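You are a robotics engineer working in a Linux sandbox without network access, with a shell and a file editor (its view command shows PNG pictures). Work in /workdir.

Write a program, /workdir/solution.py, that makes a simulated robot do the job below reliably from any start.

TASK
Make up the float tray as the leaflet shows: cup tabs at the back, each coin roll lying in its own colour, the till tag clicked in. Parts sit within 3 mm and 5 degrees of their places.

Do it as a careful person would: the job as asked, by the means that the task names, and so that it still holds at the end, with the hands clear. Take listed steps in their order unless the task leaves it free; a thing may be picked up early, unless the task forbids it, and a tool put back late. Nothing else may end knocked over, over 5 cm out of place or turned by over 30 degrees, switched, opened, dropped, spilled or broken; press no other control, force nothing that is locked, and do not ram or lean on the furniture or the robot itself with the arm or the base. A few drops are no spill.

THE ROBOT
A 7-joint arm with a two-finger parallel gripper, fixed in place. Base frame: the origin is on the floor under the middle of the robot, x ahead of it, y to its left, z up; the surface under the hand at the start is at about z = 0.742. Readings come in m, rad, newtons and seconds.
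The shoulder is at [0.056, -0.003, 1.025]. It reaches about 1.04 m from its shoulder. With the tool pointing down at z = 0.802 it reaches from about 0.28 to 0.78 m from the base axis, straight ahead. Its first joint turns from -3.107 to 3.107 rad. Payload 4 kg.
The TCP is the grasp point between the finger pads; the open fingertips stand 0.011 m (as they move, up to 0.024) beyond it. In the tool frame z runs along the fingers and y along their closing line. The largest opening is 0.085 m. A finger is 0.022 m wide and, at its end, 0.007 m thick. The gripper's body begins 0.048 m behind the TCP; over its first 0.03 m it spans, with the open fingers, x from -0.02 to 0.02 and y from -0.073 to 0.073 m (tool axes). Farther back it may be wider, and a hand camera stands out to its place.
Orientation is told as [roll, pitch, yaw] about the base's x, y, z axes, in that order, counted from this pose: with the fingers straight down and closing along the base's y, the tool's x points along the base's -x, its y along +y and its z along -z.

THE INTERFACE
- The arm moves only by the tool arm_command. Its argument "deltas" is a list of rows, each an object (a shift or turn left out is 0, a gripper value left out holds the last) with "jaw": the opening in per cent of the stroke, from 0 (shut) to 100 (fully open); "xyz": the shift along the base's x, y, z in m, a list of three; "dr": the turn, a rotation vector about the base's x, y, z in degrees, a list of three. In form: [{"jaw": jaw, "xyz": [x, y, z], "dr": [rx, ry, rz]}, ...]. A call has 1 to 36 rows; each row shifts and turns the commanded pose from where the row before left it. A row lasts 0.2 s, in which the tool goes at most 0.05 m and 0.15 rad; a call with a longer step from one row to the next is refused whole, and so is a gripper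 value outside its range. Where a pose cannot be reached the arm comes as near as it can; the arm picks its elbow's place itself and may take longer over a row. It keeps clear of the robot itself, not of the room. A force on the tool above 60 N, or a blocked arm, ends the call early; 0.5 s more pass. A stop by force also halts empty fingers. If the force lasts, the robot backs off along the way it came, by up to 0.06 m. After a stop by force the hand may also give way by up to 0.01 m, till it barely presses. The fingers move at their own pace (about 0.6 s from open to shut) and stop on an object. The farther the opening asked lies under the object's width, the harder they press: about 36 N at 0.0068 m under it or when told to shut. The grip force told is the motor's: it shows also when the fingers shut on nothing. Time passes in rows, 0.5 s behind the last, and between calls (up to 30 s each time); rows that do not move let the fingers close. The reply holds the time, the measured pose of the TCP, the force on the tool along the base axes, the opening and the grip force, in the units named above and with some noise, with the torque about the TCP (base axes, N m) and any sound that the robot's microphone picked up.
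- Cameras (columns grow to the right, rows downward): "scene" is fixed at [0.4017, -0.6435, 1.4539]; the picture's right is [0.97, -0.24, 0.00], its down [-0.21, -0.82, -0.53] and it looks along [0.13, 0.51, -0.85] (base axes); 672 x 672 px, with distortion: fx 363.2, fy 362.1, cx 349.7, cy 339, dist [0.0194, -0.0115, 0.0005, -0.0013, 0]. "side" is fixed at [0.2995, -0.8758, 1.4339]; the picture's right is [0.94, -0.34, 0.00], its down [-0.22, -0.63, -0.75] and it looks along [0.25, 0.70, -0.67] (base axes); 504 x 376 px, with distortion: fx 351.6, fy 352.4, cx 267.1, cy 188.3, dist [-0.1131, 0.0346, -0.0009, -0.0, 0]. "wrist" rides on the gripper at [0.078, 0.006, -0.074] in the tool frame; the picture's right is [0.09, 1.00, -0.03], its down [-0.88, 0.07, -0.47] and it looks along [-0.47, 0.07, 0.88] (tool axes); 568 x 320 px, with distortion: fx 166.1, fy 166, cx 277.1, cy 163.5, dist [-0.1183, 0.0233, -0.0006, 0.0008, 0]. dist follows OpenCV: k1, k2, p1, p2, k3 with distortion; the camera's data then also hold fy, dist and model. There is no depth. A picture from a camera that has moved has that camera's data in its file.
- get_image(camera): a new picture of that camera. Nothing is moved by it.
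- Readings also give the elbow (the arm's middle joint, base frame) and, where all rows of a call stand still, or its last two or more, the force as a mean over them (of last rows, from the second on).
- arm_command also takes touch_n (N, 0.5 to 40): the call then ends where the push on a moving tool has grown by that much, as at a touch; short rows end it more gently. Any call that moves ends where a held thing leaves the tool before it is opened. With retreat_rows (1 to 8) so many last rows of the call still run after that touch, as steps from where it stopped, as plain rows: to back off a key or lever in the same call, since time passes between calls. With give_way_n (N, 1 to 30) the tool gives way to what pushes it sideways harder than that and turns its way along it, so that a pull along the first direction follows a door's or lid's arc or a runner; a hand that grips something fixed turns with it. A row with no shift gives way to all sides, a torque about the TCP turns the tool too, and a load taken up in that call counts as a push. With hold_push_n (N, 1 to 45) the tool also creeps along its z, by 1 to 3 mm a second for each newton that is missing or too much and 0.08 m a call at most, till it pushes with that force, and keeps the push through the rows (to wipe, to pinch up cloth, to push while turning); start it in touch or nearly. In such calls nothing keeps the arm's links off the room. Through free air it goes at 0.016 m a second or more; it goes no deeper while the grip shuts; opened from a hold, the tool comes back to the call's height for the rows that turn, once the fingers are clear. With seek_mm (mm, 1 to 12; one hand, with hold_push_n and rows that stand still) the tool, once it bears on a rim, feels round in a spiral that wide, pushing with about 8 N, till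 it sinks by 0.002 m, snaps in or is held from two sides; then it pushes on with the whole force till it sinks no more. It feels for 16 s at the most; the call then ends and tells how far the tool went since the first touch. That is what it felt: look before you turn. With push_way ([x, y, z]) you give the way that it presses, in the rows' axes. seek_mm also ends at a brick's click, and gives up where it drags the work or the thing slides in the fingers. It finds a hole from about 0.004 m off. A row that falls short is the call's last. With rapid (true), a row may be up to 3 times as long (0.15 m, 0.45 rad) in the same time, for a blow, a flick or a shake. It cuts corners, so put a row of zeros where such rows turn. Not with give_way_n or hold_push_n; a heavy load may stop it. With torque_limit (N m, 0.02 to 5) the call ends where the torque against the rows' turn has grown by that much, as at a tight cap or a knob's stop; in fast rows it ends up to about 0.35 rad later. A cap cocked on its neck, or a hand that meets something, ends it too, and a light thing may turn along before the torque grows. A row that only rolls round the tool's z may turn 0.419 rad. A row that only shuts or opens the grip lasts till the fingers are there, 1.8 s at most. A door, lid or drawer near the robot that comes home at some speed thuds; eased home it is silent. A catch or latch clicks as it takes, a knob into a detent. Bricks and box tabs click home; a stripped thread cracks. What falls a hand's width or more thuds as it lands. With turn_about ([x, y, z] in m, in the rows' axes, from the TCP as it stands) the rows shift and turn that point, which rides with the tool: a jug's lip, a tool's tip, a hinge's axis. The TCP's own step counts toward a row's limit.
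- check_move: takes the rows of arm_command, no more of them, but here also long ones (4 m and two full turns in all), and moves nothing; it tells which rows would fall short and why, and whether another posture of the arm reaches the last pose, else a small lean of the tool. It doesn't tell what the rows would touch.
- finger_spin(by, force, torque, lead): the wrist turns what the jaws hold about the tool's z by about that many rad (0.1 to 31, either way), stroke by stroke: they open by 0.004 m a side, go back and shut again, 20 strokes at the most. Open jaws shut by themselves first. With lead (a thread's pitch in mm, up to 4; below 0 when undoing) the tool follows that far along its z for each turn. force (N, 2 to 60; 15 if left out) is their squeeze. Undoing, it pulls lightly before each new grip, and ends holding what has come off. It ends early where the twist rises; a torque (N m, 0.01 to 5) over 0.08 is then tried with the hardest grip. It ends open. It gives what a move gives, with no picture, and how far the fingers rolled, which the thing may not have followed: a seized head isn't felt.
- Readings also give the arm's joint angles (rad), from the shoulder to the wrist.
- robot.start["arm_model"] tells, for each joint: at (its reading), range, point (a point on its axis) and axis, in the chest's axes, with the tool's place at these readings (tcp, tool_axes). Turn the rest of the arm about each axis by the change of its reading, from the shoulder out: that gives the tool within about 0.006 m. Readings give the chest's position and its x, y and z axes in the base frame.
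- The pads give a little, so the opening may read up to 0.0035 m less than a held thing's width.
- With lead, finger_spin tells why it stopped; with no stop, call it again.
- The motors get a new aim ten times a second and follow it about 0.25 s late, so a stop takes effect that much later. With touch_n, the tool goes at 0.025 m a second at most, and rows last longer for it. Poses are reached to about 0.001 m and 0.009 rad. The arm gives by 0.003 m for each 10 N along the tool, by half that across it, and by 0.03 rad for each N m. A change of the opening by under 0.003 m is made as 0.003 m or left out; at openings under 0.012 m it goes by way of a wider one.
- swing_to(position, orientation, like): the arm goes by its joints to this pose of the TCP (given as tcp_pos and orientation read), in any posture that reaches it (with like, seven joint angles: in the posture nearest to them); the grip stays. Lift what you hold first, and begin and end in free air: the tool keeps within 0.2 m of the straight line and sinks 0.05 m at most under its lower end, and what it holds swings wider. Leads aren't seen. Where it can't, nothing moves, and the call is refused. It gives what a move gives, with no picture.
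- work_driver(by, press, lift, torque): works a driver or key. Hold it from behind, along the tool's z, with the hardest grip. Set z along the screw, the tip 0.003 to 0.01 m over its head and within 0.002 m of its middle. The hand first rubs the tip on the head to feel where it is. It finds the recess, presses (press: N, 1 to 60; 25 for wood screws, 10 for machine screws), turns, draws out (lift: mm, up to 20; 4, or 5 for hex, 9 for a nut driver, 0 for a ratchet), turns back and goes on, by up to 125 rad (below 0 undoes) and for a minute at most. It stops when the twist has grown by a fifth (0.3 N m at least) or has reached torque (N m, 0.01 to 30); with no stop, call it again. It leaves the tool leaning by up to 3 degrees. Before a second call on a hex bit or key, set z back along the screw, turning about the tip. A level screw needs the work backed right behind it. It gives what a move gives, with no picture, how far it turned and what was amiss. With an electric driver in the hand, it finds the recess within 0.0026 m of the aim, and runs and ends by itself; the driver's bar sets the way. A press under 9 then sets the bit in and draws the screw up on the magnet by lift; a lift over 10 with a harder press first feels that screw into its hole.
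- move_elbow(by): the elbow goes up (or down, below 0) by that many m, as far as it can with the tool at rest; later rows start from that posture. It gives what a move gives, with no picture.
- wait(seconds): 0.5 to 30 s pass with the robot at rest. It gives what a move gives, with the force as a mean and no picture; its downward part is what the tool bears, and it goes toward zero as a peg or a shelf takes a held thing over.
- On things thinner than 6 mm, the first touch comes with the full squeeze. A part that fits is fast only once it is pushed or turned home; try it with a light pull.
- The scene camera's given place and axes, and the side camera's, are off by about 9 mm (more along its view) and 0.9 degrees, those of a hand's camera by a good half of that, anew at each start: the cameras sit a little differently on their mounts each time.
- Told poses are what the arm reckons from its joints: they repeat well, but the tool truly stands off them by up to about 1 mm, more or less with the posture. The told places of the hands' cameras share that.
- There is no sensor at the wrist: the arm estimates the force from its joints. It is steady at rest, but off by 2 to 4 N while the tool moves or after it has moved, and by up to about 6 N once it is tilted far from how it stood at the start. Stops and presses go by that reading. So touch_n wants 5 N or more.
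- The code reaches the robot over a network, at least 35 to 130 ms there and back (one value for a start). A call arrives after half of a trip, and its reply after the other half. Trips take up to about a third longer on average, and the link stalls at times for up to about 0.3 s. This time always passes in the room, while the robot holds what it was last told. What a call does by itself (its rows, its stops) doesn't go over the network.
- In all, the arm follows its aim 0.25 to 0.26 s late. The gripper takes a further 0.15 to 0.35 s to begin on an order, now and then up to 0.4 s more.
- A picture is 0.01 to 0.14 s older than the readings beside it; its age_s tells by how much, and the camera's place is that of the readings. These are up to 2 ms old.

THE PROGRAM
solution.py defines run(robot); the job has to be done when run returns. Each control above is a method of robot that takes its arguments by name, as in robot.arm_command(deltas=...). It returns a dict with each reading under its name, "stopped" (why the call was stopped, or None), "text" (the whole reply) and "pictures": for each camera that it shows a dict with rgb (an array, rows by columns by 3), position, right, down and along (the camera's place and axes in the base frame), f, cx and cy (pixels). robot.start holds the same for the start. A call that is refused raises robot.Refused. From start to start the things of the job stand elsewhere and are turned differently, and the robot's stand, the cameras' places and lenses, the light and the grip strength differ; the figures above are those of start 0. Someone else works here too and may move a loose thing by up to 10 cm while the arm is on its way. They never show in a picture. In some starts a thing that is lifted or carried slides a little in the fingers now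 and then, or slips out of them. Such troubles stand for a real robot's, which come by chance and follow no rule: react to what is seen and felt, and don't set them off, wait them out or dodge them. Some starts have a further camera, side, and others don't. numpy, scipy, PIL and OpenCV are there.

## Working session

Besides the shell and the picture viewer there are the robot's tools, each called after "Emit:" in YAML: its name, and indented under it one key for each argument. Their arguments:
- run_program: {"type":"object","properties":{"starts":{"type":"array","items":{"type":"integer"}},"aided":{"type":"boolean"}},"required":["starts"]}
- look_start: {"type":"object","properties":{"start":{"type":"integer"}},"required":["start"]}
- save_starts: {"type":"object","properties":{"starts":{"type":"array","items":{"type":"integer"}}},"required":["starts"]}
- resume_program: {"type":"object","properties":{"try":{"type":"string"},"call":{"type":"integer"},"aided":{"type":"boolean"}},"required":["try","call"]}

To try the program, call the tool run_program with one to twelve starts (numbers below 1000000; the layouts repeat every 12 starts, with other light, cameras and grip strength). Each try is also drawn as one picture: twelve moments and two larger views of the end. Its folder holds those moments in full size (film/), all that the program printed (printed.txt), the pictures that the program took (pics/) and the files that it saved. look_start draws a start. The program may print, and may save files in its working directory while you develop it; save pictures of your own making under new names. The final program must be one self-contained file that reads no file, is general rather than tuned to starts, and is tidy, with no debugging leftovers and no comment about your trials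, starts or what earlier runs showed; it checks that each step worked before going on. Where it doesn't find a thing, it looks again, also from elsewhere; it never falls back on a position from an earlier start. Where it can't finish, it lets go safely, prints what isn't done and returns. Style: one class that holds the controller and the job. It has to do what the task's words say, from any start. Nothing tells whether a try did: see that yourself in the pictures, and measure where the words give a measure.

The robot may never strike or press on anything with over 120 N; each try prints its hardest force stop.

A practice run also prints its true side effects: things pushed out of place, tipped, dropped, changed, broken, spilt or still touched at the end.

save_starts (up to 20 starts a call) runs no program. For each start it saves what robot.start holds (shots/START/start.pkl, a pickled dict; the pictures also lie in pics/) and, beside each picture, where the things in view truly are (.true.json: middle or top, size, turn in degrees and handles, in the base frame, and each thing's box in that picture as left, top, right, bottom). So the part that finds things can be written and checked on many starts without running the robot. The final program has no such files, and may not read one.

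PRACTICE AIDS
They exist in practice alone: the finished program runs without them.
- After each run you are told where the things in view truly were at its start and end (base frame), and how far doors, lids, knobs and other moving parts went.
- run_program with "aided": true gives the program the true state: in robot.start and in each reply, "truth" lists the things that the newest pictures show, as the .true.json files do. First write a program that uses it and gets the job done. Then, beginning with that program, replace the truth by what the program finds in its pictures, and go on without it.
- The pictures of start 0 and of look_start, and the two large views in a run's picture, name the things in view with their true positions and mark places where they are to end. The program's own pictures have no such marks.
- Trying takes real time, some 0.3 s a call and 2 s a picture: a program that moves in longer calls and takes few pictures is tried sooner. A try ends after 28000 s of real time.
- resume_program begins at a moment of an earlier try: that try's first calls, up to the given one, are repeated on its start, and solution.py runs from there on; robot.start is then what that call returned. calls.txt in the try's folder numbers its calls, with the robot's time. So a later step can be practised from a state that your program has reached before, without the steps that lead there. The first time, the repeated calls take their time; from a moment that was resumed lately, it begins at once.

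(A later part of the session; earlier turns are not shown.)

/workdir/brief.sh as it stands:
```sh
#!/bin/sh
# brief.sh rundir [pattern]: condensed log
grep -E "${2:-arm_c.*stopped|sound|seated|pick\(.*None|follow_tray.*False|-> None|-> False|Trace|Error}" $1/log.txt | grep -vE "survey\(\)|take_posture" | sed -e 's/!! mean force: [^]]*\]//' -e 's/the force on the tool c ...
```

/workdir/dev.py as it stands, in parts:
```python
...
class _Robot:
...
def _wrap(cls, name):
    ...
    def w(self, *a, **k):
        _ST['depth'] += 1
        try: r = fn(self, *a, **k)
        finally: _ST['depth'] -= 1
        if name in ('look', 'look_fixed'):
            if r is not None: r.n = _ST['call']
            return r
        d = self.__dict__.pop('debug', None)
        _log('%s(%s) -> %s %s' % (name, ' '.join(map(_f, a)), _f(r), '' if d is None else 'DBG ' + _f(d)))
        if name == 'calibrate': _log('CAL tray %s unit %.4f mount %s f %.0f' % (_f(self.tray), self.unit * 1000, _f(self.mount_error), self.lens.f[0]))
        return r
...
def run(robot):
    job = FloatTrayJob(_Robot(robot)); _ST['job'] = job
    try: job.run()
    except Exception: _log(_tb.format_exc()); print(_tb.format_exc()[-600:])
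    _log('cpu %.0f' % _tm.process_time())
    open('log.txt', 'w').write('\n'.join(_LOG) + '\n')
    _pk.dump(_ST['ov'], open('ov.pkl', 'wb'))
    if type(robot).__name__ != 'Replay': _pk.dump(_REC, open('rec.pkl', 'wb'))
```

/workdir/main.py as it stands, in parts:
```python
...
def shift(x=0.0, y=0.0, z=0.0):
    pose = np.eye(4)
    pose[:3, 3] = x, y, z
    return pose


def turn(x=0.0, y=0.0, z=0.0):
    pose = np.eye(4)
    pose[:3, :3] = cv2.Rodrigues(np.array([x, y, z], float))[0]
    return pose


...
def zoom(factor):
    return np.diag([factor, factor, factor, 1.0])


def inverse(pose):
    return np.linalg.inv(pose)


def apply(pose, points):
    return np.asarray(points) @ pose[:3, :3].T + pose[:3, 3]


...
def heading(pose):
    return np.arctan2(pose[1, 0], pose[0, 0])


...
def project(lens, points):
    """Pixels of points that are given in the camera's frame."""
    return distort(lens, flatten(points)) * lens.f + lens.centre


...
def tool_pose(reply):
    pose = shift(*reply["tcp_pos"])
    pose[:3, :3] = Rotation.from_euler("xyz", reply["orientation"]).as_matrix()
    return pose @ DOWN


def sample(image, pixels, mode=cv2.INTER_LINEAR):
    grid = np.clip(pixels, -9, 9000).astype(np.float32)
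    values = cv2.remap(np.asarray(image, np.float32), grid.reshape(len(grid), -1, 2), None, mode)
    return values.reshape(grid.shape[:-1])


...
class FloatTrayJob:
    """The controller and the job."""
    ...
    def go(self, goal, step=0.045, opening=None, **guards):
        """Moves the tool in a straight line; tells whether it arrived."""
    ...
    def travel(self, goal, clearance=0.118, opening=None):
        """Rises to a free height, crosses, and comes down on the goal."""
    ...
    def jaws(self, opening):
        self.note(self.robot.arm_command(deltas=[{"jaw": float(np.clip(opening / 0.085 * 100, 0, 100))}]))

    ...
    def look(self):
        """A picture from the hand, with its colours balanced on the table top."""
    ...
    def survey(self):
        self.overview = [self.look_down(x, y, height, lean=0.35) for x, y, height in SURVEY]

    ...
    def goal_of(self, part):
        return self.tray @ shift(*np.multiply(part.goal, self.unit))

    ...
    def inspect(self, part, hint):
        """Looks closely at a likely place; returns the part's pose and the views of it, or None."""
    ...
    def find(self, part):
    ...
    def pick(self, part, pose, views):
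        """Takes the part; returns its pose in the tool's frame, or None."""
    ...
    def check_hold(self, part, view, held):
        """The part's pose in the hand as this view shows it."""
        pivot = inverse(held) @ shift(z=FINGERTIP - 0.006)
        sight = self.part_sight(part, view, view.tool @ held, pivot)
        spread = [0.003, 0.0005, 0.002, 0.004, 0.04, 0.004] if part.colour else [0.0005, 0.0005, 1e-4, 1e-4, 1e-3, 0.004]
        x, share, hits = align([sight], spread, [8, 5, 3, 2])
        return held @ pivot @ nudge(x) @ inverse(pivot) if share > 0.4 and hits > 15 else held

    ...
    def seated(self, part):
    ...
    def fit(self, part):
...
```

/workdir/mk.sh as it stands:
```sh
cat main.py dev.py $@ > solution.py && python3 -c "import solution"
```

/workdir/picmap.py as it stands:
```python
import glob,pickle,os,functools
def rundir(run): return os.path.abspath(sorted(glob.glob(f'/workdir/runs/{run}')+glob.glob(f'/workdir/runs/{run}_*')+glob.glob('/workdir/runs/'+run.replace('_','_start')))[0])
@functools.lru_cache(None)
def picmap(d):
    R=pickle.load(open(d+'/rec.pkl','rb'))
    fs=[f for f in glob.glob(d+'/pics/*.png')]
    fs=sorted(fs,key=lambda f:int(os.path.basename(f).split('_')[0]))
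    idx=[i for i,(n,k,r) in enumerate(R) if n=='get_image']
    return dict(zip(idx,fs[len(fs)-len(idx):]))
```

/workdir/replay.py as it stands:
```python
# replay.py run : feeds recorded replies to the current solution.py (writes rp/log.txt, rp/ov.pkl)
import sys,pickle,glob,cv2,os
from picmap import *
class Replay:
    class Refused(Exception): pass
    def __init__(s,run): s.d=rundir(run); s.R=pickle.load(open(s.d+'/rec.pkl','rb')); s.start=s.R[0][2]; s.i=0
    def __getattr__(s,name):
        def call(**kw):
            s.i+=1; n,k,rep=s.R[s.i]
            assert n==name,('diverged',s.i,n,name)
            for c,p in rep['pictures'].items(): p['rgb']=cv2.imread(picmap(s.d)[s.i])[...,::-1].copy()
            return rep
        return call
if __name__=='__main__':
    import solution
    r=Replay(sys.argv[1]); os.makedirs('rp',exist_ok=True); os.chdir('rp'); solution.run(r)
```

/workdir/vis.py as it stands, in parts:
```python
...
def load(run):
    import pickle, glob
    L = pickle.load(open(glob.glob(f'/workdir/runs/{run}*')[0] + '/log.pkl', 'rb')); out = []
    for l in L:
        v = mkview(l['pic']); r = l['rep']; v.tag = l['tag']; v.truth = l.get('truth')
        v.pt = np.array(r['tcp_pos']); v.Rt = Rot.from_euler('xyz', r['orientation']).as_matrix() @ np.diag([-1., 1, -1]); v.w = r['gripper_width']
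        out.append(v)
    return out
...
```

```bash
cd /workdir; for r in 5 8 3 0; do echo == $r; grep CAL runs/008_start$r/log.txt; W=150 ./brief.sh runs/008_start$r "sound|left|pick\(.*None|-> None|place.*False|Trace|Error|reach" | head -24; echo "follow false: $(grep -c 'follow_tray.*False' runs/008_start$r/log.txt)"; done; tail -22 runs/008_start5/log.txt | cut -c1-260
```

```text
== 5
  15   28.7 CAL tray <567.1 -81.7 747.3|-0.0 -0.0 0.4> unit 1.0725 mount <1.3 -0.9 0.3|-0.1 -0.2 0.2> f 192
 456 758.8 inspect(till tag <594.0 -237.0 747.3|-90.0>) -> None DBG 0.06427
 478 797.4 press_home() -> None 
follow false: 14
== 8
  15   29.2 CAL tray <586.3 -13.6 741.0|0.0 -0.0 1.3> unit 0.9147 mount <-0.5 2.5 -2.9|0.3 -0.3 -0.0> f 172
 237 382.4 tell_front(yellow cup <573.3 196.4 741.1|-152.6> v235) -> None 
 237 382.4 inspect(yellow cup <570.0 201.0 741.0|24.0>) -> None 
 290 473.3 tell_front(blue cup <612.1 303.2 741.0|-174.3> v288) -> None 
 290 473.3 inspect(blue cup <612.0 303.0 741.0|6.0>) -> None 
 348 573.5 inspect(purple roll <714.0 378.0 741.0|0.0>) -> None 
 482 772.1 pick(till tag <636.1 -349.1 748.3|153.1> [v475]) -> None 
 492 793.8 pick(till tag <636.0 -348.7 748.3|152.8> [v485]) -> None 
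 499 807.5 tell_front(till tag <636.2 -348.7 748.3|-27.0> v495) -> None 
 499 807.5 inspect(till tag <636.0 -351.0 741.0|-30.0>) -> None 
 501 812.5 inspect(till tag <714.0 429.0 741.0|0.0>) -> None DBG 0.2139
 503 815.1 inspect(till tag <714.0 225.0 741.0|0.0>) -> None DBG 0.2129
 509 825.0 inspect(till tag <531.0 -36.0 741.0|-6.0>) -> None 
 526 858.6 pick(till tag <636.4 -348.1 748.3|154.8> [v519]) -> None 
 536 879.9 pick(till tag <636.5 -347.6 748.3|154.9> [v529]) -> None 
follow false: 16
== 3
  15   30.2 CAL tray <573.5 5.6 749.7|0.0 -0.0 3.8> unit 1.0722 mount <1.0 -3.9 -2.4|-0.7 -0.3 0.3> f 122
 186 320.4 tell_front(purple cup <679.9 433.0 749.6|155.1> v184) -> None 
 186 320.4 inspect(purple cup <678.0 429.0 749.7|-24.0>) -> None 
 191 330.7 tell_front(purple cup <679.7 433.0 749.7|155.0> v189) -> None 
 191 330.7 inspect(purple cup <678.0 429.0 749.7|-24.0>) -> None 
 293 517.8 pick(blue cup <612.6 220.1 749.8|4.7> [v288 v290]) -> None 
 483 831.7 tell_front(till tag <609.6 -330.6 758.3|-8.9> v479) -> None 
 483 831.7 inspect(till tag <609.0 -321.0 749.7|-6.0>) -> None 
 489 838.6 tell_front(till tag <609.4 -330.9 758.3|-8.2> v485) -> None 
 489 838.6 inspect(till tag <609.0 -333.0 749.7|-12.0>) -> None 
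 495 853.8 inspect(till tag <609.0 -135.0 749.7|-90.0>) -> None 
 501 863.7 inspect(till tag <702.0 243.0 749.7|6.0>) -> None 
 515 890.1 tell_front(till tag <609.5 -330.6 758.3|-8.7> v511) -> None 
 515 890.1 inspect(till tag <609.0 -321.0 749.7|-6.0>) -> None 
 521 897.0 tell_front(till tag <609.3 -331.0 758.3|-9.3> v517) -> None 
 521 897.0 inspect(till tag <609.0 -333.0 749.7|-12.0>) -> None 
 527 908.0 inspect(till tag <609.0 -132.0 749.7|-90.0>) -> None 
 533 916.0 inspect(till tag <717.0 126.0 749.7|-6.0>) -> None 
 533 916.0 find(till tag) -> None 
follow false: 26
== 0
  15   27.6 CAL tray <557.4 -122.8 741.7|0.0 0.0 -21.4> unit 1.0153 mount <-0.1 3.5 7.2|-0.4 -0.1 0.8> f 166
 465 737.6 pick(till tag <618.4 -437.6 749.9|126.2> [v459]) -> None 
 474 748.6 pick(till tag <618.8 -437.2 749.9|126.1> [v468]) -> None 
 498 789.7 press_home() -> None 
follow false: 11
 466  775.1   * arm_c [7] p=[0.6708, -0.3784, 0.8141] F=[1.4, 1.2, 0.8] w=0.052 g=0.5 
 467  777.0   * arm_c [] p=[0.6709, -0.3786, 0.8151] F=[1.6, 1.2, 0.3] w=0.0387 g=93.3 !! mean force: [1.47, 1.16, 0.46]
 467  777.0  pick(till tag <671.4 -379.0 755.9|0.0 0.0 -17.7> [v458]) -> <-1.6 0.0 59.5|0.0 2.2 -180.0> 
 471  783.6      align [v471] x=[-0.2 -0.2  0.  -0.   0.  -0.6] share=0.82 n=45
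 471  783.6   follow_tray(v471 arr) -> True 
 473  788.5   * arm_c [7] p=[0.4676, -0.0219, 0.8121] F=[-0.9, 0.2, 0.7] w=0.0387 g=93.1 !! heard: snap / stopped in row 10: the force on the tool changed by as much as was asked; the commanded pose now lies on the row's line, as far along as the tool got
 474  788.5      align [v474] x=[ 0.2 -0.2  0.  -0.   0.  -2.6] share=0.91 n=20
 474  788.5   follow_tray(v474 arr) -> False DBG 0.001057
 475  790.8    * arm_c [15 [0 0 -1]] p=[0.4677, -0.0219, 0.8121] F=[-6.3, 0.9, 16.3] w=0.0387 g=93.1 !! mean force: [-5.76, 0.83, 14.56]
 476  793.0    * arm_c [28 [0 0 -1]] p=[0.4677, -0.0219, 0.812] F=[-9.0, 0.9, 29.0] w=0.0387 g=93.1 !! mean force: [-9.02, 0.97, 27.33]
 477  795.2    * arm_c [42 [0 0 -1]] p=[0.4677, -0.0219, 0.812] F=[-11.8, 1.2, 39.9] w=0.0387 g=93.8 !! mean force: [-12.31, 1.08, 40.75]
 478  797.4    * arm_c [2 [0 0 -1]] p=[0.4677, -0.0219, 0.8121] F=[-4.2, 1.5, 3.4] w=0.0387 g=93.0 !! mean force: [-4.18, 1.46, 6.27]
 478  797.4   press_home() -> None 
 479  799.0   * arm_c [] p=[0.4678, -0.0219, 0.8121] F=[-0.8, 0.3, 0.3] w=0.0432 g=0.1 !! mean force: [-1.05, 0.47, 0.33]
 480  800.8  place(till tag <-1.6 0.0 59.5|0.0 2.2 -180.0>) -> True 
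 483  804.2      align [v483] x=[-0.5  0.1 -0.   0.  -0.   0. ] share=0.60 n=64
 483  804.2   follow_tray(v483 arr) -> True 
 483  804.2      align [v483] x=[ 0.4 -0.   0.   0.   0.  -5.9] share=0.27 n=12
 483  804.2   refine(till tag [v483] <467.9 -21.7 751.6|0.0 0.0 0.6>) -> [<468.4 -21.7 751.6|0.0 0.0 0.2> 0] 
 483  804.2  seated(till tag) -> True DBG [<0.4 -0.0 0.0|0.0 0.0 -0.3> 0]
 483  804.2 fit(till tag) -> True 
 483  804.2 cpu 28
```

View /workdir/runs/008_start5/film.png

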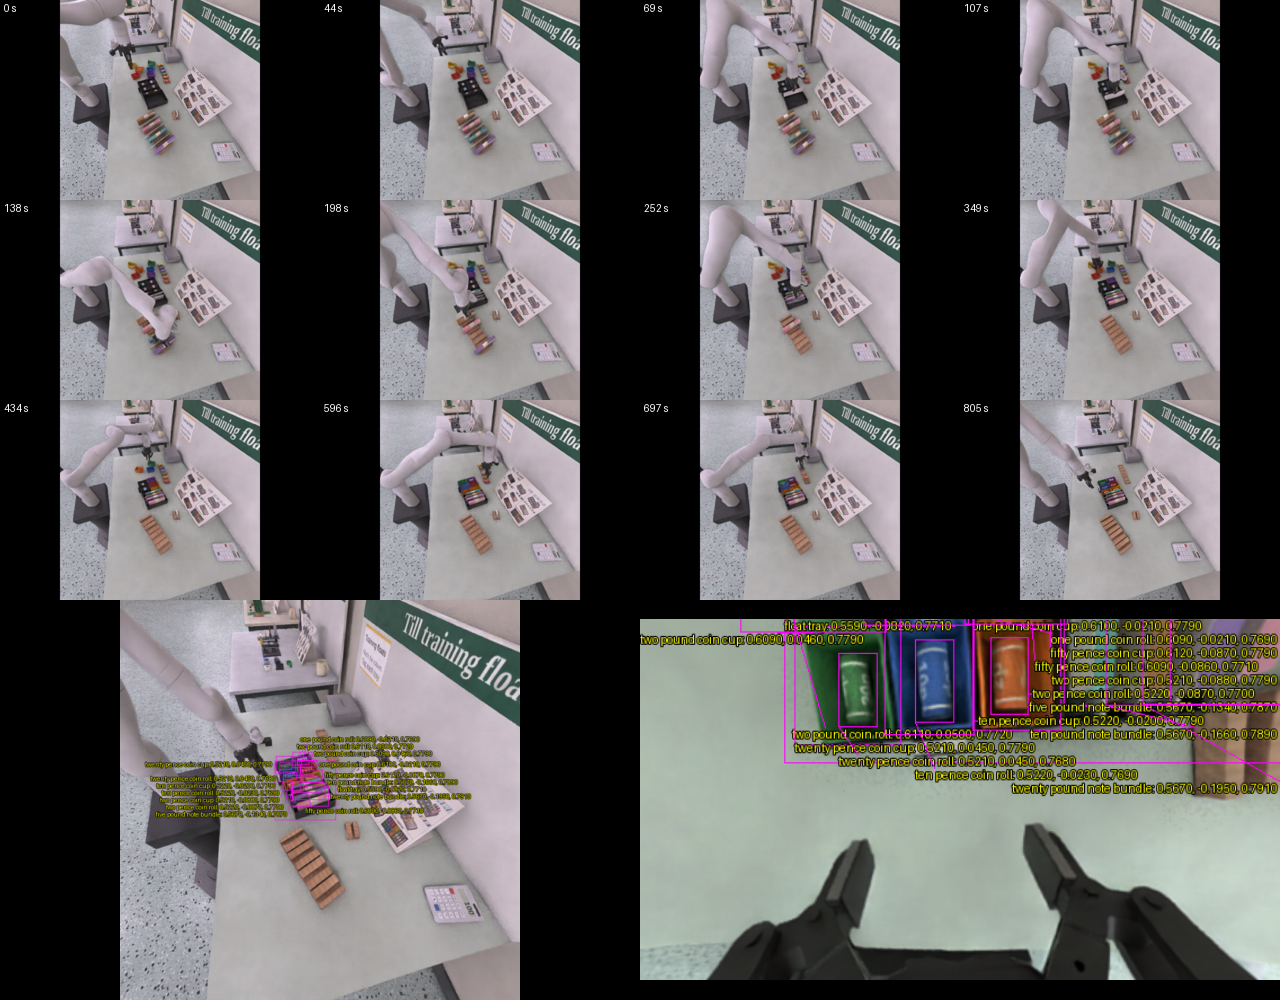

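```bash
cd /workdir && cat > tab.py <<'E'
# per-part table of a run
import sys,re,numpy as np
from picmap import rundir
def nums(s): return [float(x) for x in re.findall(r'-?\d+\.?\d*(?:e-?\d+)?',s)]
for run in sys.argv[1:]:
    print('==',run); L=open(rundir(run)+'/log.txt').read().split('\n'); cur=''
    for i,l in enumerate(L):
        if ' check_hold(' in l and 'align' in L[i-1]:
            x=nums(L[i-1].split('x=')[1]); cur+=' H%s[%.1f %.1f %.1f p%.0f s%.2f]'%(l.split()[0],x[0],x[1],x[2],x[4],x[-2])
        if 'divider_in_hand' in l: cur+=' end%.1f'%nums(l.split('->')[1])[0]
        if 'follow_tray' in l and 'align' in L[i-1]:
            x=nums(L[i-1].split('x=')[1]); cur+=' T%.2f/%d'%(x[-2],x[-1])
            if 'DBG' in l: cur+=' short%.1f'%(nums(l.split('DBG')[1])[0]*1000)
        if 'heard' in l: cur+=' '+l.split('heard:')[1][:12]
        if ' seated(' in l and 'DBG' in l:
            x=nums(l.split('DBG')[1]); cur+=' S%s[%.1f %.1f y%.1f s%.2f]'%(l.split()[0],x[0],x[1],x[5],x[6])
        if ' fit(' in l: print(l.split('fit(')[1].split(')')[0].replace(' ','')[:9].ljust(9),cur.replace('0.','.')); cur=''
E
python3 tab.py 008_5 008_8 008_3 008_0
```

```text
== 008_5
divider1   end-.0 H39[-.2 .5 -.0 p0 s.93] T.66/104 T.62/127 short.4 T.66/150 S47[-.0 -.7 y-.2 s.92]
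divider2   end-.6 H63[-.3 .5 -.0 p0 s.85] T.74/106 T.59/95 short.2 T.70/156 S71[-.0 -.1 y-.4 s.87]
divider3   end1.4 H87[-.2 .4 -.0 p0 s.90] T.71/90 T.74/113 short.1 T.72/141 S95[.0 .4 y-.0 s.88]
tealbundl  H107[.0 .5 .2 p21 s.68] T.50/113 T.53/117 short2.0 T.69/159 S114[.0 1.3 y.2 s.56]
brownbund  H126[.5 .6 .9 p7 s.72] T.52/114 T.59/114 short.8 T.72/163 S134[-1.0 -.3 y-.4 s.59]
violetbun  H146[.7 .7 .2 p10 s.71] T.44/86 T.35/64 short.6 T.68/139 S153[-.4 2.7 y.1 s.60]
pinkbundl  H164[.6 .6 1.9 p6 s.74] T.34/45 T.57/78 short1.3 T.71/122 S171[-.7 1.3 y.1 s.60]
purplecup  H194[1.2 .1 -.3 p-12 s.72] T.72/81 T.76/91 short-.2 T.78/100 S202[-.6 -.3 y-.1 s.82]
redcup     H217[1.3 .1 -.5 p-2 s.71] T.63/86 T.61/84 short-.7 T.69/86 S225[-.2 -.6 y.0 s.80]
yellowcup  H240[.4 .2 -.1 p4 s.78] T.50/46 T.29/22 short-.4 T.81/99 S248[.5 -.1 y-.1 s.71]
greencup   H263[.2 .1 -.3 p0 s.64] T.70/30 T.77/34 short-.1 T.76/62 S272[-1.0 -.7 y-.7 s.71]
bluecup    H287[.9 .2 .1 p-9 s.73] T.84/62 T.81/72 short-.3 T.77/65 S295[-.6 .4 y-.5 s.78]
orangecup  H310[1.1 .2 .2 p-12 s.60] T.67/31 T.81/34 short.1 T.69/52 S318[-1.9 -.6 y-.1 s.74]
purplerol  H339[.8 .2 .7 p5 s.27] T.17/17 T.09/9 short.2 T.79/72 S347[1.6 2.9 y-2.0 s.30]
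redroll    H359[.9 .2 .7 p8 s.26] T.19/21 T.08/10 short-.6 T.76/42 S368[-1.3 -.0 y-2.4 s.37]
yellowrol  H380[.0 .3 .9 p0 s.24] T.16/17 T.32/48 short-1.4 T.79/60 S388[-2.1 -1.0 y-.3 s.26]
greenroll  H401[1.1 .0 .6 p4 s.24] T.97/58 T.58/7 short-1.2 T.64/41 S409[1.3 .2 y-1.5 s.00]
blueroll   H421[1.0 .1 .6 p4 s.23] T1.00/15 T.00/0 short.4 T.68/44 S430[-.2 -1.5 y-2.1 s.26]
orangerol  H443[1.8 .1 -.3 p-5 s.32] T.77/10 T.00/0 short-.1 T.64/47 S452[-1.2 -.1 y1.3 s.38]
tilltag    T.82/45  snap / stop T.91/20 short1.1 T.60/64 S483[.4 -.0 y-.3 s.00]
== 008_8
divider1   end1.2 H39[-.0 .4 -.0 p0 s.80] T.71/153 T.39/73 short.1 T.75/160 S47[-.0 -.5 y-.1 s.72]
divider2   end2.3 H62[-.1 .4 -.0 p0 s.82] T.70/131 T.42/62 short.5 T.71/152 S70[-.0 -.9 y-.3 s.72]
divider3   end14.3 H86[-.0 .4 -.0 p0 s.75] T.70/113 T.47/75 short.3 T.69/141 S94[-.0 -.1 y-.6 s.75]
tealbundl  H106[.5 .2 .5 p11 s.58] T.60/110 T.41/85 short.4 T.71/148 S114[.1 1.4 y-.4 s.55]
brownbund  H127[.7 .4 .3 p1 s.78] T.63/111 T.41/78 short.8 T.76/163 S135[-.3 .4 y-.4 s.59]
violetbun  H147[.6 .4 .6 p11 s.54] T.58/89 T.42/74 short.8 T.79/156 S155[-.2 .4 y-.3 s.53]
pinkbundl  H170[1.6 .0 .7 p1 s.53] T.44/52 T.34/47 short.9 T.72/135 S179[-1.0 .1 y-.5 s.53]
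purplecup  H202[1.3 .1 -.3 p-20 s.57] T.60/52 T.62/58 short.4 T.64/65 S210[-.1 -.9 y-1.4 s.68]
redcup     H225[.1 .3 -.5 p-14 s.66] T.75/87 T.59/82 short.7 T.65/60 S233[-1.3 .1 y-.1 s.56]
yellowcup  H253[-.2 .2 1.3 p10 s.70] T.54/64 T.43/46 short-.2 T.73/67 S261[.5 .9 y.1 s.66]
greencup   H278[.5 .2 -.2 p-14 s.57] T.41/22 T.59/47 short.3 T.62/53 S286[-.1 -1.5 y-1.6 s.78]
bluecup    H306[-.1 .0 .2 p-7 s.70] T.62/36 T.67/44 short.2 T.63/52 S315[-1.5 1.4 y-1.1 s.69]
orangecup  H330[.8 .0 -.2 p-15 s.62] T.59/20 T.67/18 short.8 T.69/50 S338[-1.1 .4 y-.3 s.67]
purplerol  H361[.6 .1 .2 p2 s.29] T.22/19 T.10/9 short-.7 T.65/54 S369[-1.6 -2.1 y2.0 s.39]
redroll    H381[.8 .1 .3 p1 s.31] T.15/13 T.07/8 short-.1 T.62/29 S389[1.1 .8 y-1.5 s.50]
yellowrol  H402[.4 -.0 .3 p2 s.22] T.26/22 T.19/22 short-.3 T.62/40 S411[-1.0 1.4 y-1.3 s.31]
greenroll  H423[1.1 -.1 .5 p1 s.18] T.71/48 T.00/0 short.2 T.56/32 S431[.7 -2.8 y-.4 s.34]
blueroll   H443[-1.7 .1 3.3 p-7 s.53] T.57/20 T.92/11 short.3 T.64/44 S452[1.4 -.1 y-2.9 s.39]
orangerol  H464[.3 .1 .0 p-3 s.24] T.45/28 T.46/6 short.2 T.57/40 S473[-1.4 1.2 y-2.3 s.40]
tilltag   
== 008_3
divider1   end.1 H39[-.1 1.0 .0 p-0 s.78] T.63/105 T.53/70 short-.0 T.64/105 S48[-.0 .0 y-.2 s.84]
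divider2   end.2 H64[-.1 1.0 .0 p-0 s.78] T.74/117 T.60/70 short.2 T.66/106 S73[-.0 -.3 y-.3 s.88]
divider3   end.7 H89[-.1 1.0 .0 p-0 s.78] T.69/96 T.54/55 short.2 T.70/110 S97[-.0 -.4 y-.0 s.81]
tealbundl  H109[.6 1.2 .1 p9 s.57] T.43/61 T.46/71 short1.2 T.64/105 S116[-.3 1.4 y.3 s.53]
brownbund  H128[1.1 .7 .4 p4 s.32] T.49/67 T.36/50 short1.0 T.70/108 S136[1.4 .2 y-.5 s.53]
violetbun  H148[.8 1.3 .2 p10 s.77] T.39/48 T.38/50 short.9 T.64/95 S155[.0 1.5 y.0 s.64]
pinkbundl  H167[1.0 .8 .2 p12 s.71] T.26/23 T.47/47 short.8 T.68/93 S174[-.6 -.6 y.0 s.61]
purplecup  H207[-.2 .2 -.4 p11 s.65] T.43/30 T.36/25 short.7 T.83/60 S215[.0 -.8 y-.2 s.57]
redcup     H230[.7 .4 -1.7 p-1 s.62] T.45/27 T.41/21 short1.8 T.75/54 S239[.8 -1.1 y-.8 s.51]
yellowcup  H254[.6 .4 -1.3 p6 s.82] T.41/25 T.23/12 short2.0 T.60/44 S263[-1.1 .5 y.0 s.75]
greencup   H278[.6 .1 .6 p-10 s.52] T.50/21 T.27/17 short-.5 T.71/27 S286[-.3 -.4 y-.3 s.80]
bluecup    H311[.7 .1 .7 p-12 s.72] T.79/34 T.80/47 short-.1 T.67/34 S320[-.7 1.3 y-.7 s.59]
orangecup  H335[.2 .3 -1.4 p0 s.82] T.72/31 T.60/12 short1.4 T.69/36 S344[.2 .4 y.1 s.79]
purplerol  H365[.5 .1 -.0 p5 s.33] T.00/0 T.00/0 short-.1 T.85/11 S373[1.4 .2 y-2.2 s.59]
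redroll    H386[.3 .1 .3 p3 s.24] T.19/13 T.00/0 short-.9 T.88/22 S394[.3 -3.1 y2.2 s.48]
yellowrol  H407[-.1 .1 -.1 p-3 s.18] T.21/15 T.14/13 short-.7 T.88/36 S415[1.3 -1.8 y-2.7 s.41]
greenroll  H428[.4 .0 .0 p0 s.24] T.73/11 T.00/0 short-.1 T.69/18 S436[.7 -.5 y-4.6 s.48]
blueroll   H448[.3 .2 .4 p5 s.24] T.69/9 T.00/0 short-.4 T.54/21 S456[.0 .5 y.8 s.58]
orangerol  H469[-.2 .2 .1 p2 s.31] T.96/27 T.00/0 short-.4 T.74/35 S477[-.1 -2.4 y-.6 s.45]
tilltag   
== 008_0
divider1   end1.1 H39[-.2 .6 .0 p-0 s.46] T.83/118 T.71/121 short.6 T.86/188 S47[.0 -.5 y-.0 s.84]
divider2   end-1.1 H64[-.2 .6 .0 p-0 s.47] T.80/105 T.82/111 short.6 T.68/146 S72[.0 .2 y-.2 s.94]
divider3   end-.8 H87[-.1 .6 .0 p-0 s.47] T.77/88 T.71/81 short.4 T.74/136 S96[.0 -.2 y-.2 s.85]
tealbundl  H108[.4 1.0 1.6 p-7 s.64] T.70/135 T.77/136 short-.8 T.89/193 S117[-.0 .7 y-.2 s.44]
brownbund  H128[.7 .9 1.7 p0 s.72] T.68/128 T.69/106 short.0 T.78/166 S136[-.3 2.1 y-.5 s.63]
violetbun  H149[.8 .7 1.5 p0 s.62] T.59/100 T.61/85 short-.6 T.71/133 S156[.2 .6 y.1 s.52]
pinkbundl  H167[.7 .9 .9 p4 s.58] T.57/75 T.44/48 short-.7 T.70/113 S175[-1.2 .4 y-.6 s.62]
purplecup  H198[-.1 .4 -.6 p8 s.64] T.46/43 T.46/50 short.0 T.81/108 S207[.1 -1.6 y-.6 s.83]
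redcup     H221[.4 .2 -.4 p-9 s.67] T.69/81 T.54/56 short.1 T.87/84 S230[.2 .2 y-.1 s.76]
yellowcup  H245[.6 .3 -.7 p-5 s.71] T.51/43 T.38/27 short-.3 T.81/79 S254[-.1 .7 y.2 s.68]
greencup   H269[.6 .3 .3 p-4 s.71] T.81/46 T.81/69 short-.1 T.69/51 S277[-.3 -.5 y-.3 s.86]
bluecup    H292[.2 .2 .2 p-15 s.70] T.70/39 T.66/31 short-.4 T.72/59 S301[-.4 .4 y-.7 s.74]
orangecup  H316[1.4 .1 .3 p-9 s.66] T.74/25 T.57/16 short.0 T.83/63 S325[.1 .7 y-.3 s.91]
purplerol  H345[-.2 .4 .8 p-5 s.46] T.40/36 T.22/20 short-.6 T.77/41 S354[.7 -2.4 y-.8 s.31]
redroll    H366[1.1 -.1 .2 p12 s.20] T.18/17 T.35/41 short-.4 T.78/35 S374[-.5 -.7 y-1.4 s.40]
yellowrol  H386[1.5 .2 -.5 p10 s.30] T.22/21 T.20/26 short-.2 T.82/50 S394[.4 -2.7 y1.4 s.42]
greenroll  H407[4.8 .1 2.5 p19 s.15] T.81/30 T1.00/9 short.4 T.70/60 S415[-1.2 2.3 y6.2 s.44]
blueroll   H427[-.1 .2 .9 p10 s.34] T.92/35 T.00/0 short.2 T.67/45 S436[-1.1 1.3 y.7 s.47]
orangerol  H449[.9 .0 -.1 p17 s.46] T.80/45 T.00/0 short-.0 T.77/59 S457[-.3 .4 y2.1 s.41]
tilltag    T.92/82 T.77/87 short2.2  snap T.68/52 S503[.5 .0 y-.2 s.00]
```

```bash
cd /workdir && cat > mo.py <<'E'
# mo.py cols scale run:n,n,n run:n ... ; env CROP, RAW
import sys,cv2,numpy as np,pickle,os
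from picmap import *
cols,sc=int(sys.argv[1]),float(sys.argv[2]); ims=[]
if os.path.exists('v/m.png'): os.remove('v/m.png')
for a in sys.argv[3:]:
  run,ns=a.split(':'); d=rundir(run)
  f=os.environ.get('OV',d+'/ov.pkl');O=pickle.load(open(f,'rb')) if os.path.exists(f) and not os.environ.get('RAW') else {}
  for n in ns.split(','):
    n=min(picmap(d),key=lambda k:abs(k-int(n)+.1))
    im=cv2.resize(cv2.imread(picmap(d)[n]),None,fx=sc,fy=sc,interpolation=cv2.INTER_CUBIC)
    im=(255*(im/255.)**0.8).astype(np.uint8)
    for a,b in O.get(n,{}).values():
        for p in np.clip(a,-999,999): cv2.circle(im,tuple(np.round(((p+.5)*sc-.5)*4).astype(int).tolist()),3,(0,255,255),-1,cv2.LINE_AA,2)
    if os.environ.get('CROP'):
        x0,y0,x1,y1=[int(int(k)*sc) for k in os.environ['CROP'].split(',')];im=np.ascontiguousarray(im[y0:y1,x0:x1])
    if ims and im.shape!=ims[0].shape: im=cv2.resize(im,ims[0].shape[1::-1])
    cv2.putText(im,f'{run}:{n}',(5,16),0,0.5,(0,0,255),2); ims.append(im)
while len(ims)%cols: ims.append(ims[0]*0)
cv2.imwrite('v/m.png',np.vstack([np.hstack(ims[i:i+cols]) for i in range(0,len(ims),cols)]))
E
CROP=170,30,390,250 python3 mo.py 4 1.8 008_8:475,479,482,237 008_3:479,481,186,293 008_0:459,465 008_5:471,474
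```

```text
(no output)
```

View /workdir/v/m.png

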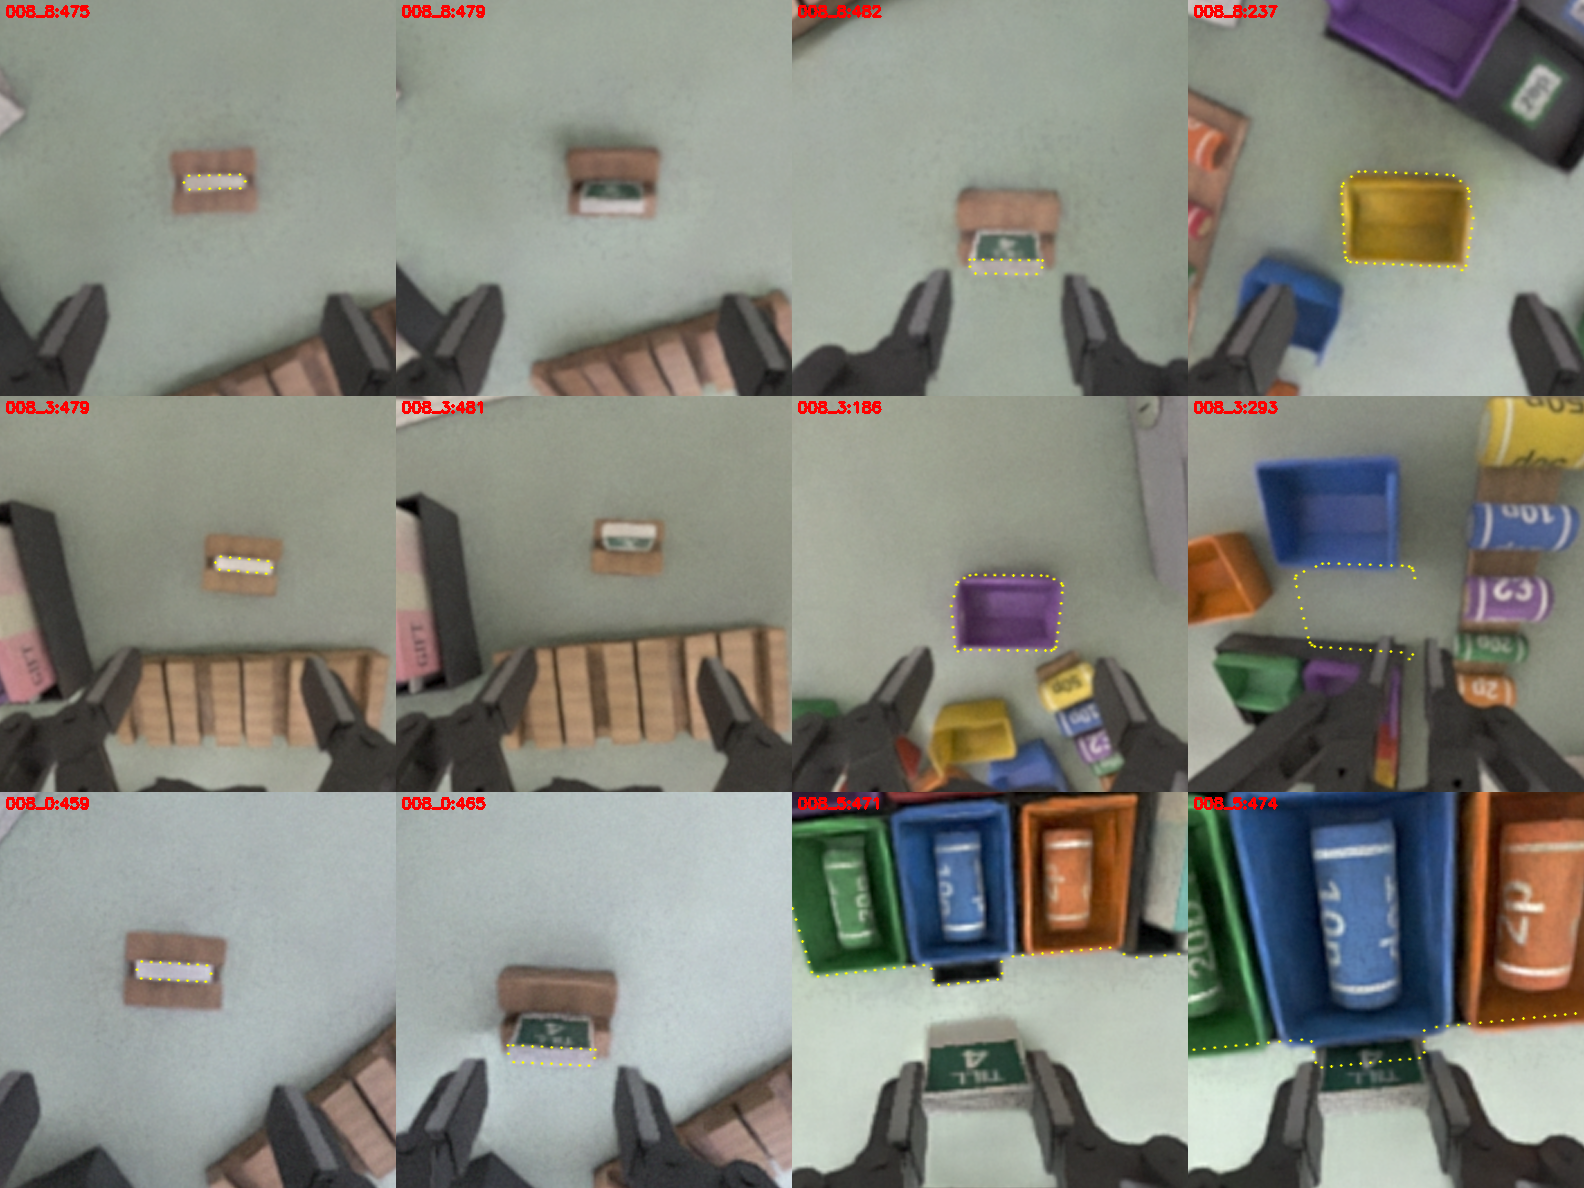

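```bash
cd /workdir
python3 - <<'E'
s=open('dev.py').read()
s=s.replace("        if name == 'calibrate':","""        if name in ('fit', 'calibrate', 'pick'): _ST['views'][_ST['call']] = _pk.dumps({k: v for k, v in vars(self).items() if k in ('told_mount', 'mount_error', 'table', 'table_colour', 'unit', 'tray', 'emptied')} | dict(done=[p.name for p in self.parts if p.done or (name == 'fit' and r and p is a[0])]))
        if name == 'calibrate':""")
s=s.replace("""    job = FloatTrayJob(_Robot(robot)); _ST['job'] = job
    try: job.run()""","""    rb = _Robot(robot)
    if '_STATE' in globals():
        st = rb.wait(seconds=0.5); rb.start = {**st, 'pictures': rb.get_image(camera='wrist')['pictures']}
    job = FloatTrayJob(rb); _ST['job'] = job
    if '_STATE' in globals():
        st = _pk.loads(_STATE); done = st.pop('done'); vars(job).update(st)
        for p in job.parts: p.done = p.name in done
    try: globals().get('_experiment', FloatTrayJob.run)(job)""")
s=s.replace("    _pk.dump(_ST['ov'], open('ov.pkl', 'wb'))","    _pk.dump(_ST['ov'], open('ov.pkl', 'wb')); _pk.dump(_ST['views'], open('state.pkl', 'wb'))")
open('dev.py','w').write(s)
E
cat > mkres.py <<'E'
import sys,pickle
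from picmap import *
S=pickle.load(open(rundir(sys.argv[1])+'/state.pkl','rb')); k=max(c for c in S if c<=int(sys.argv[2])); print('state of call',k)
open('res.py','w').write('_STATE = %r\n'%S[k])
E
sh mk.sh; for r in 8 5; do python3 replay.py 008_$r; cp rp/state.pkl runs/008_start$r/; done; python3 mkres.py 008_8 338
cat > ex1.py <<'E'
def _experiment(j):
    j.survey()
    part=[p for p in j.parts if p.name=='yellow roll'][0]
    held=j.pick(part,*j.find(part)); j.go(shift(z=0.04)@j.aim,step=0.008)
    part.rests=[0]; spot=shift(0.5,0.27,j.table); out=[]
    for k in range(20):
        mode=k%4
        pose=min((w@inverse(held) for w in (spot,spot@turn(z=np.pi))),key=wrist_twist)
        j.travel(shift(z=0.03)@pose,0.08); j.go(shift(z=0.017)@pose,step=0.004)
        w=j.reply['gripper_width']; at=j.tool@held
        if mode==1: j.jaws(w-0.0015); j.jaws(w+0.003)
        if mode==0: j.jaws(w+0.004)
        if mode==2: j.jaws(w+0.001)
        if mode==3: j.jaws(w+0.009)
        w2=j.reply['gripper_width']
        j.go(shift(z=0.03)@j.aim,step=0.008)
        f=j.inspect(part,spot); d=(f[0][:3,3]-at[:3,3])*1000
        out.append((mode,round(d[0],1),round(d[1],1),round(np.degrees(heading(f[0])),1),round((w2-w)*1000,1)))
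        held=j.pick(part,*f)
        j.go(shift(z=0.03)@j.aim,step=0.008)
    for m in range(4): print(m,[tuple(map(float,o[1:])) for o in out if o[0]==m])
E
sh mk.sh res.py ex1.py
```

```text
Not done: till tag
The float tray is made up.
state of call 338
```

Emit:
resume_program:
  try: "008_start8"
  call: 338

```text
start 8: the program ran to its end; ended at 1008 s after 323 calls; force stops 0; side effects: float roll fifty is still touched; picture: runs/009_start8/film.png
truly, at the start (base frame, m): float tray middle [0.579, -0.014, 0.761], turned -88.0 degrees; two pound coin cup middle [0.372, 0.089, 0.763], turned -109.0 degrees; two pound coin roll middle [0.714, 0.377, 0.761], turned 90.0 degrees; one pound coin cup middle [0.39, 0.351, 0.763], turned -52.0 degrees; one pound coin roll middle [0.714, 0.267, 0.758], turned -90.0 degrees; fifty pence coin cup middle [0.574, 0.197, 0.763], turned 117.0 degrees; fifty pence coin roll middle [0.713, 0.43, 0.76], turned -90.0 degrees; twenty pence coin cup middle [0.367, 0.191, 0.763], turned -68.0 degrees; twenty pence coin roll middle [0.714, 0.322, 0.757], turned 90.0 degrees; ten pence coin cup middle [0.613, 0.304, 0.763], turned 97.0 degrees; ten pence coin roll middle [0.713, 0.484, 0.759], turned -90.0 degrees; two pence coin cup middle [0.602, 0.443, 0.763], turned -85.0 degrees; two pence coin roll middle [0.714, 0.213, 0.759], turned -90.0 degrees; five pound note bundle middle [0.455, -0.35, 0.777], turned -1.0 degrees; ten pound note bundle middle [0.457, -0.22, 0.779], turned -1.0 degrees; twenty pound note bundle middle [0.454, -0.415, 0.781], turned -1.0 degrees
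truly, at the end (base frame, m): float tray middle [0.578, -0.014, 0.761], turned -89.0 degrees; two pound coin cup middle [0.622, 0.097, 0.768], turned -90.0 degrees; two pound coin roll middle [0.714, 0.376, 0.761], turned 90.0 degrees; one pound coin cup middle [0.622, 0.04, 0.768], turned -90.0 degrees; one pound coin roll middle [0.714, 0.267, 0.758], turned -90.0 degrees; fifty pence coin cup middle [0.623, -0.018, 0.768], turned -89.0 degrees; fifty pence coin roll middle [0.499, 0.269, 0.782], turned -92.0 degrees; twenty pence coin cup middle [0.546, 0.094, 0.768], turned -89.0 degrees; twenty pence coin roll middle [0.714, 0.322, 0.757], turned 90.0 degrees; ten pence coin cup middle [0.545, 0.039, 0.768], turned -89.0 degrees; ten pence coin roll middle [0.713, 0.484, 0.759], turned -90.0 degrees; two pence coin cup middle [0.546, -0.019, 0.768], turned -89.0 degrees; two pence coin roll middle [0.714, 0.213, 0.759], turned -90.0 degrees; five pound note bundle middle [0.587, -0.058, 0.775], turned 1.0 degrees; ten pound note bundle middle [0.587, -0.086, 0.776], turned 1.0 degrees; twenty pound note bundle middle [0.587, -0.113, 0.778], turned 1.0 degrees
0 [(0.6, 0.2, -1.5, 3.8), (0.5, -0.1, -1.0, 3.8), (-0.6, 8.8, 0.6, 4.3), (0.2, 2.3, -1.0, 3.8), (0.5, -1.3, 0.7, 3.8)]
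1 [(0.3, -0.6, 1.7, 2.7), (-1.0, 0.5, 1.2, 3.5), (0.1, 6.8, 1.9, 2.7), (-0.8, 0.3, -0.5, 2.7), (-1.1, -0.6, 2.1, 2.7)]
2 [(0.0, -0.1, 2.0, 0.6), (-0.2, 0.7, -0.8, 1.1), (-0.1, -0.8, 2.6, 1.1), (-0.4, 0.5, -0.8, 1.6), (0.3, 1.3, -2.7, 1.6)]
3 [(-0.7, 0.6, -3.3, 9.1), (-0.4, -7.4, 3.9, 9.1), (-0.5, -0.1, -1.3, 9.1), (-0.5, -1.0, 3.2, 9.1), (-1.5, -0.4, -1.9, 9.1)]
```

```bash
cd /workdir && cat > offl.py <<'E'
# offline access to a run's views: j=job(run); v=view(j,n)
import pickle,cv2,numpy as np,importlib
from picmap import *
from main import *
class _Fake:
    class Refused(Exception): pass
    def get_image(s,camera):
        rep=s.R[s.n][2]
        for c,p in rep['pictures'].items(): p['rgb']=cv2.imread(picmap(s.d)[s.n])[...,::-1].copy()
        return rep
def job(run):
    r=_Fake(); r.d=rundir(run); r.R=pickle.load(open(r.d+'/rec.pkl','rb')); r.S=pickle.load(open(r.d+'/state.pkl','rb'))
    r.start=r.R[0][2] if 'wrist' in r.R[0][2]['pictures'] and 'tcp_pos' in r.R[0][2] else {**r.R[1][2],'pictures':{'wrist':{**r.R[2][2]['pictures']['wrist'],'rgb':np.zeros((320,568,3))}}}
    j=FloatTrayJob(r); j.log=open(r.d+'/log.txt').read().split('\n'); j.P={p.name:p for p in j.parts}; return j
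def view(j,n):
    r=j.robot; ks=[c for c in r.S if c<=n]
    if ks:
        st=pickle.loads(r.S[max(ks)]); done=st.pop('done'); vars(j).update(st)
        for p in j.parts: p.done=p.name in done
    r.n=n; j.reply=[x[2] for x in r.R[:n] if 'tcp_pos' in x[2]][-1]; j.tool=tool_pose(j.reply); v=j.look(); v.n=n; return v
def calls(j,pat): return [(int(l.split()[0]),l) for l in j.log if pat in l]
def save(ims,cols,sc=1):
    ims=[cv2.resize(np.clip(i if i.ndim==3 else np.dstack([i]*3),0,1).astype(np.float32),None,fx=sc,fy=sc) for i in ims]
    while len(ims)%cols: ims.append(ims[0]*0)
    cv2.imwrite('v/m.png',(np.vstack([np.hstack(ims[i:i+cols]) for i in range(0,len(ims),cols)])[...,::-1]*255).astype(np.uint8))
E
cat > t1.py <<'E'
from offl import *
ims=[]
for run in ('008_5','008_8','008_3','008_0'):
    j=job(run); row=[];row2=[]
    for n,l in calls(j,'roll) -> True DBG'):
        p=j.P[l.split('(')[1].split(')')[0]]; v=view(j,n); g=j.goal_of(p)
        x,y=np.meshgrid(np.arange(42,-42,-.4),np.arange(28,-28,-.4),indexing='ij')
        px=project(v.lens,apply(inverse(v.camera)@g@zoom(j.unit),np.stack([x,y,x*0+p.thick*.85],-1)))
        row.append(np.dstack([sample(v.rgb[...,c],px,cv2.INTER_CUBIC) for c in range(3)]))
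        w=v.rgb.min(2); row.append(sample(w,px,cv2.INTER_CUBIC)*1.4)
    ims+=row
save(ims,12)
E
python3 t1.py
```

```text
Traceback (most recent call last):
  File "/workdir/t1.py", line 4, in <module>
    j=job(run); row=[];row2=[]
  File "/workdir/offl.py", line 12, in job
    r=_Fake(); r.d=rundir(run); r.R=pickle.load(open(r.d+'/rec.pkl','rb')); r.S=pickle.load(open(r.d+'/state.pkl','rb'))
                                                                                            ~~~~^^^^^^^^^^^^^^^^^^^^^^^
FileNotFoundError: [Errno 2] No such file or directory: '/workdir/runs/008_start3/state.pkl'
```

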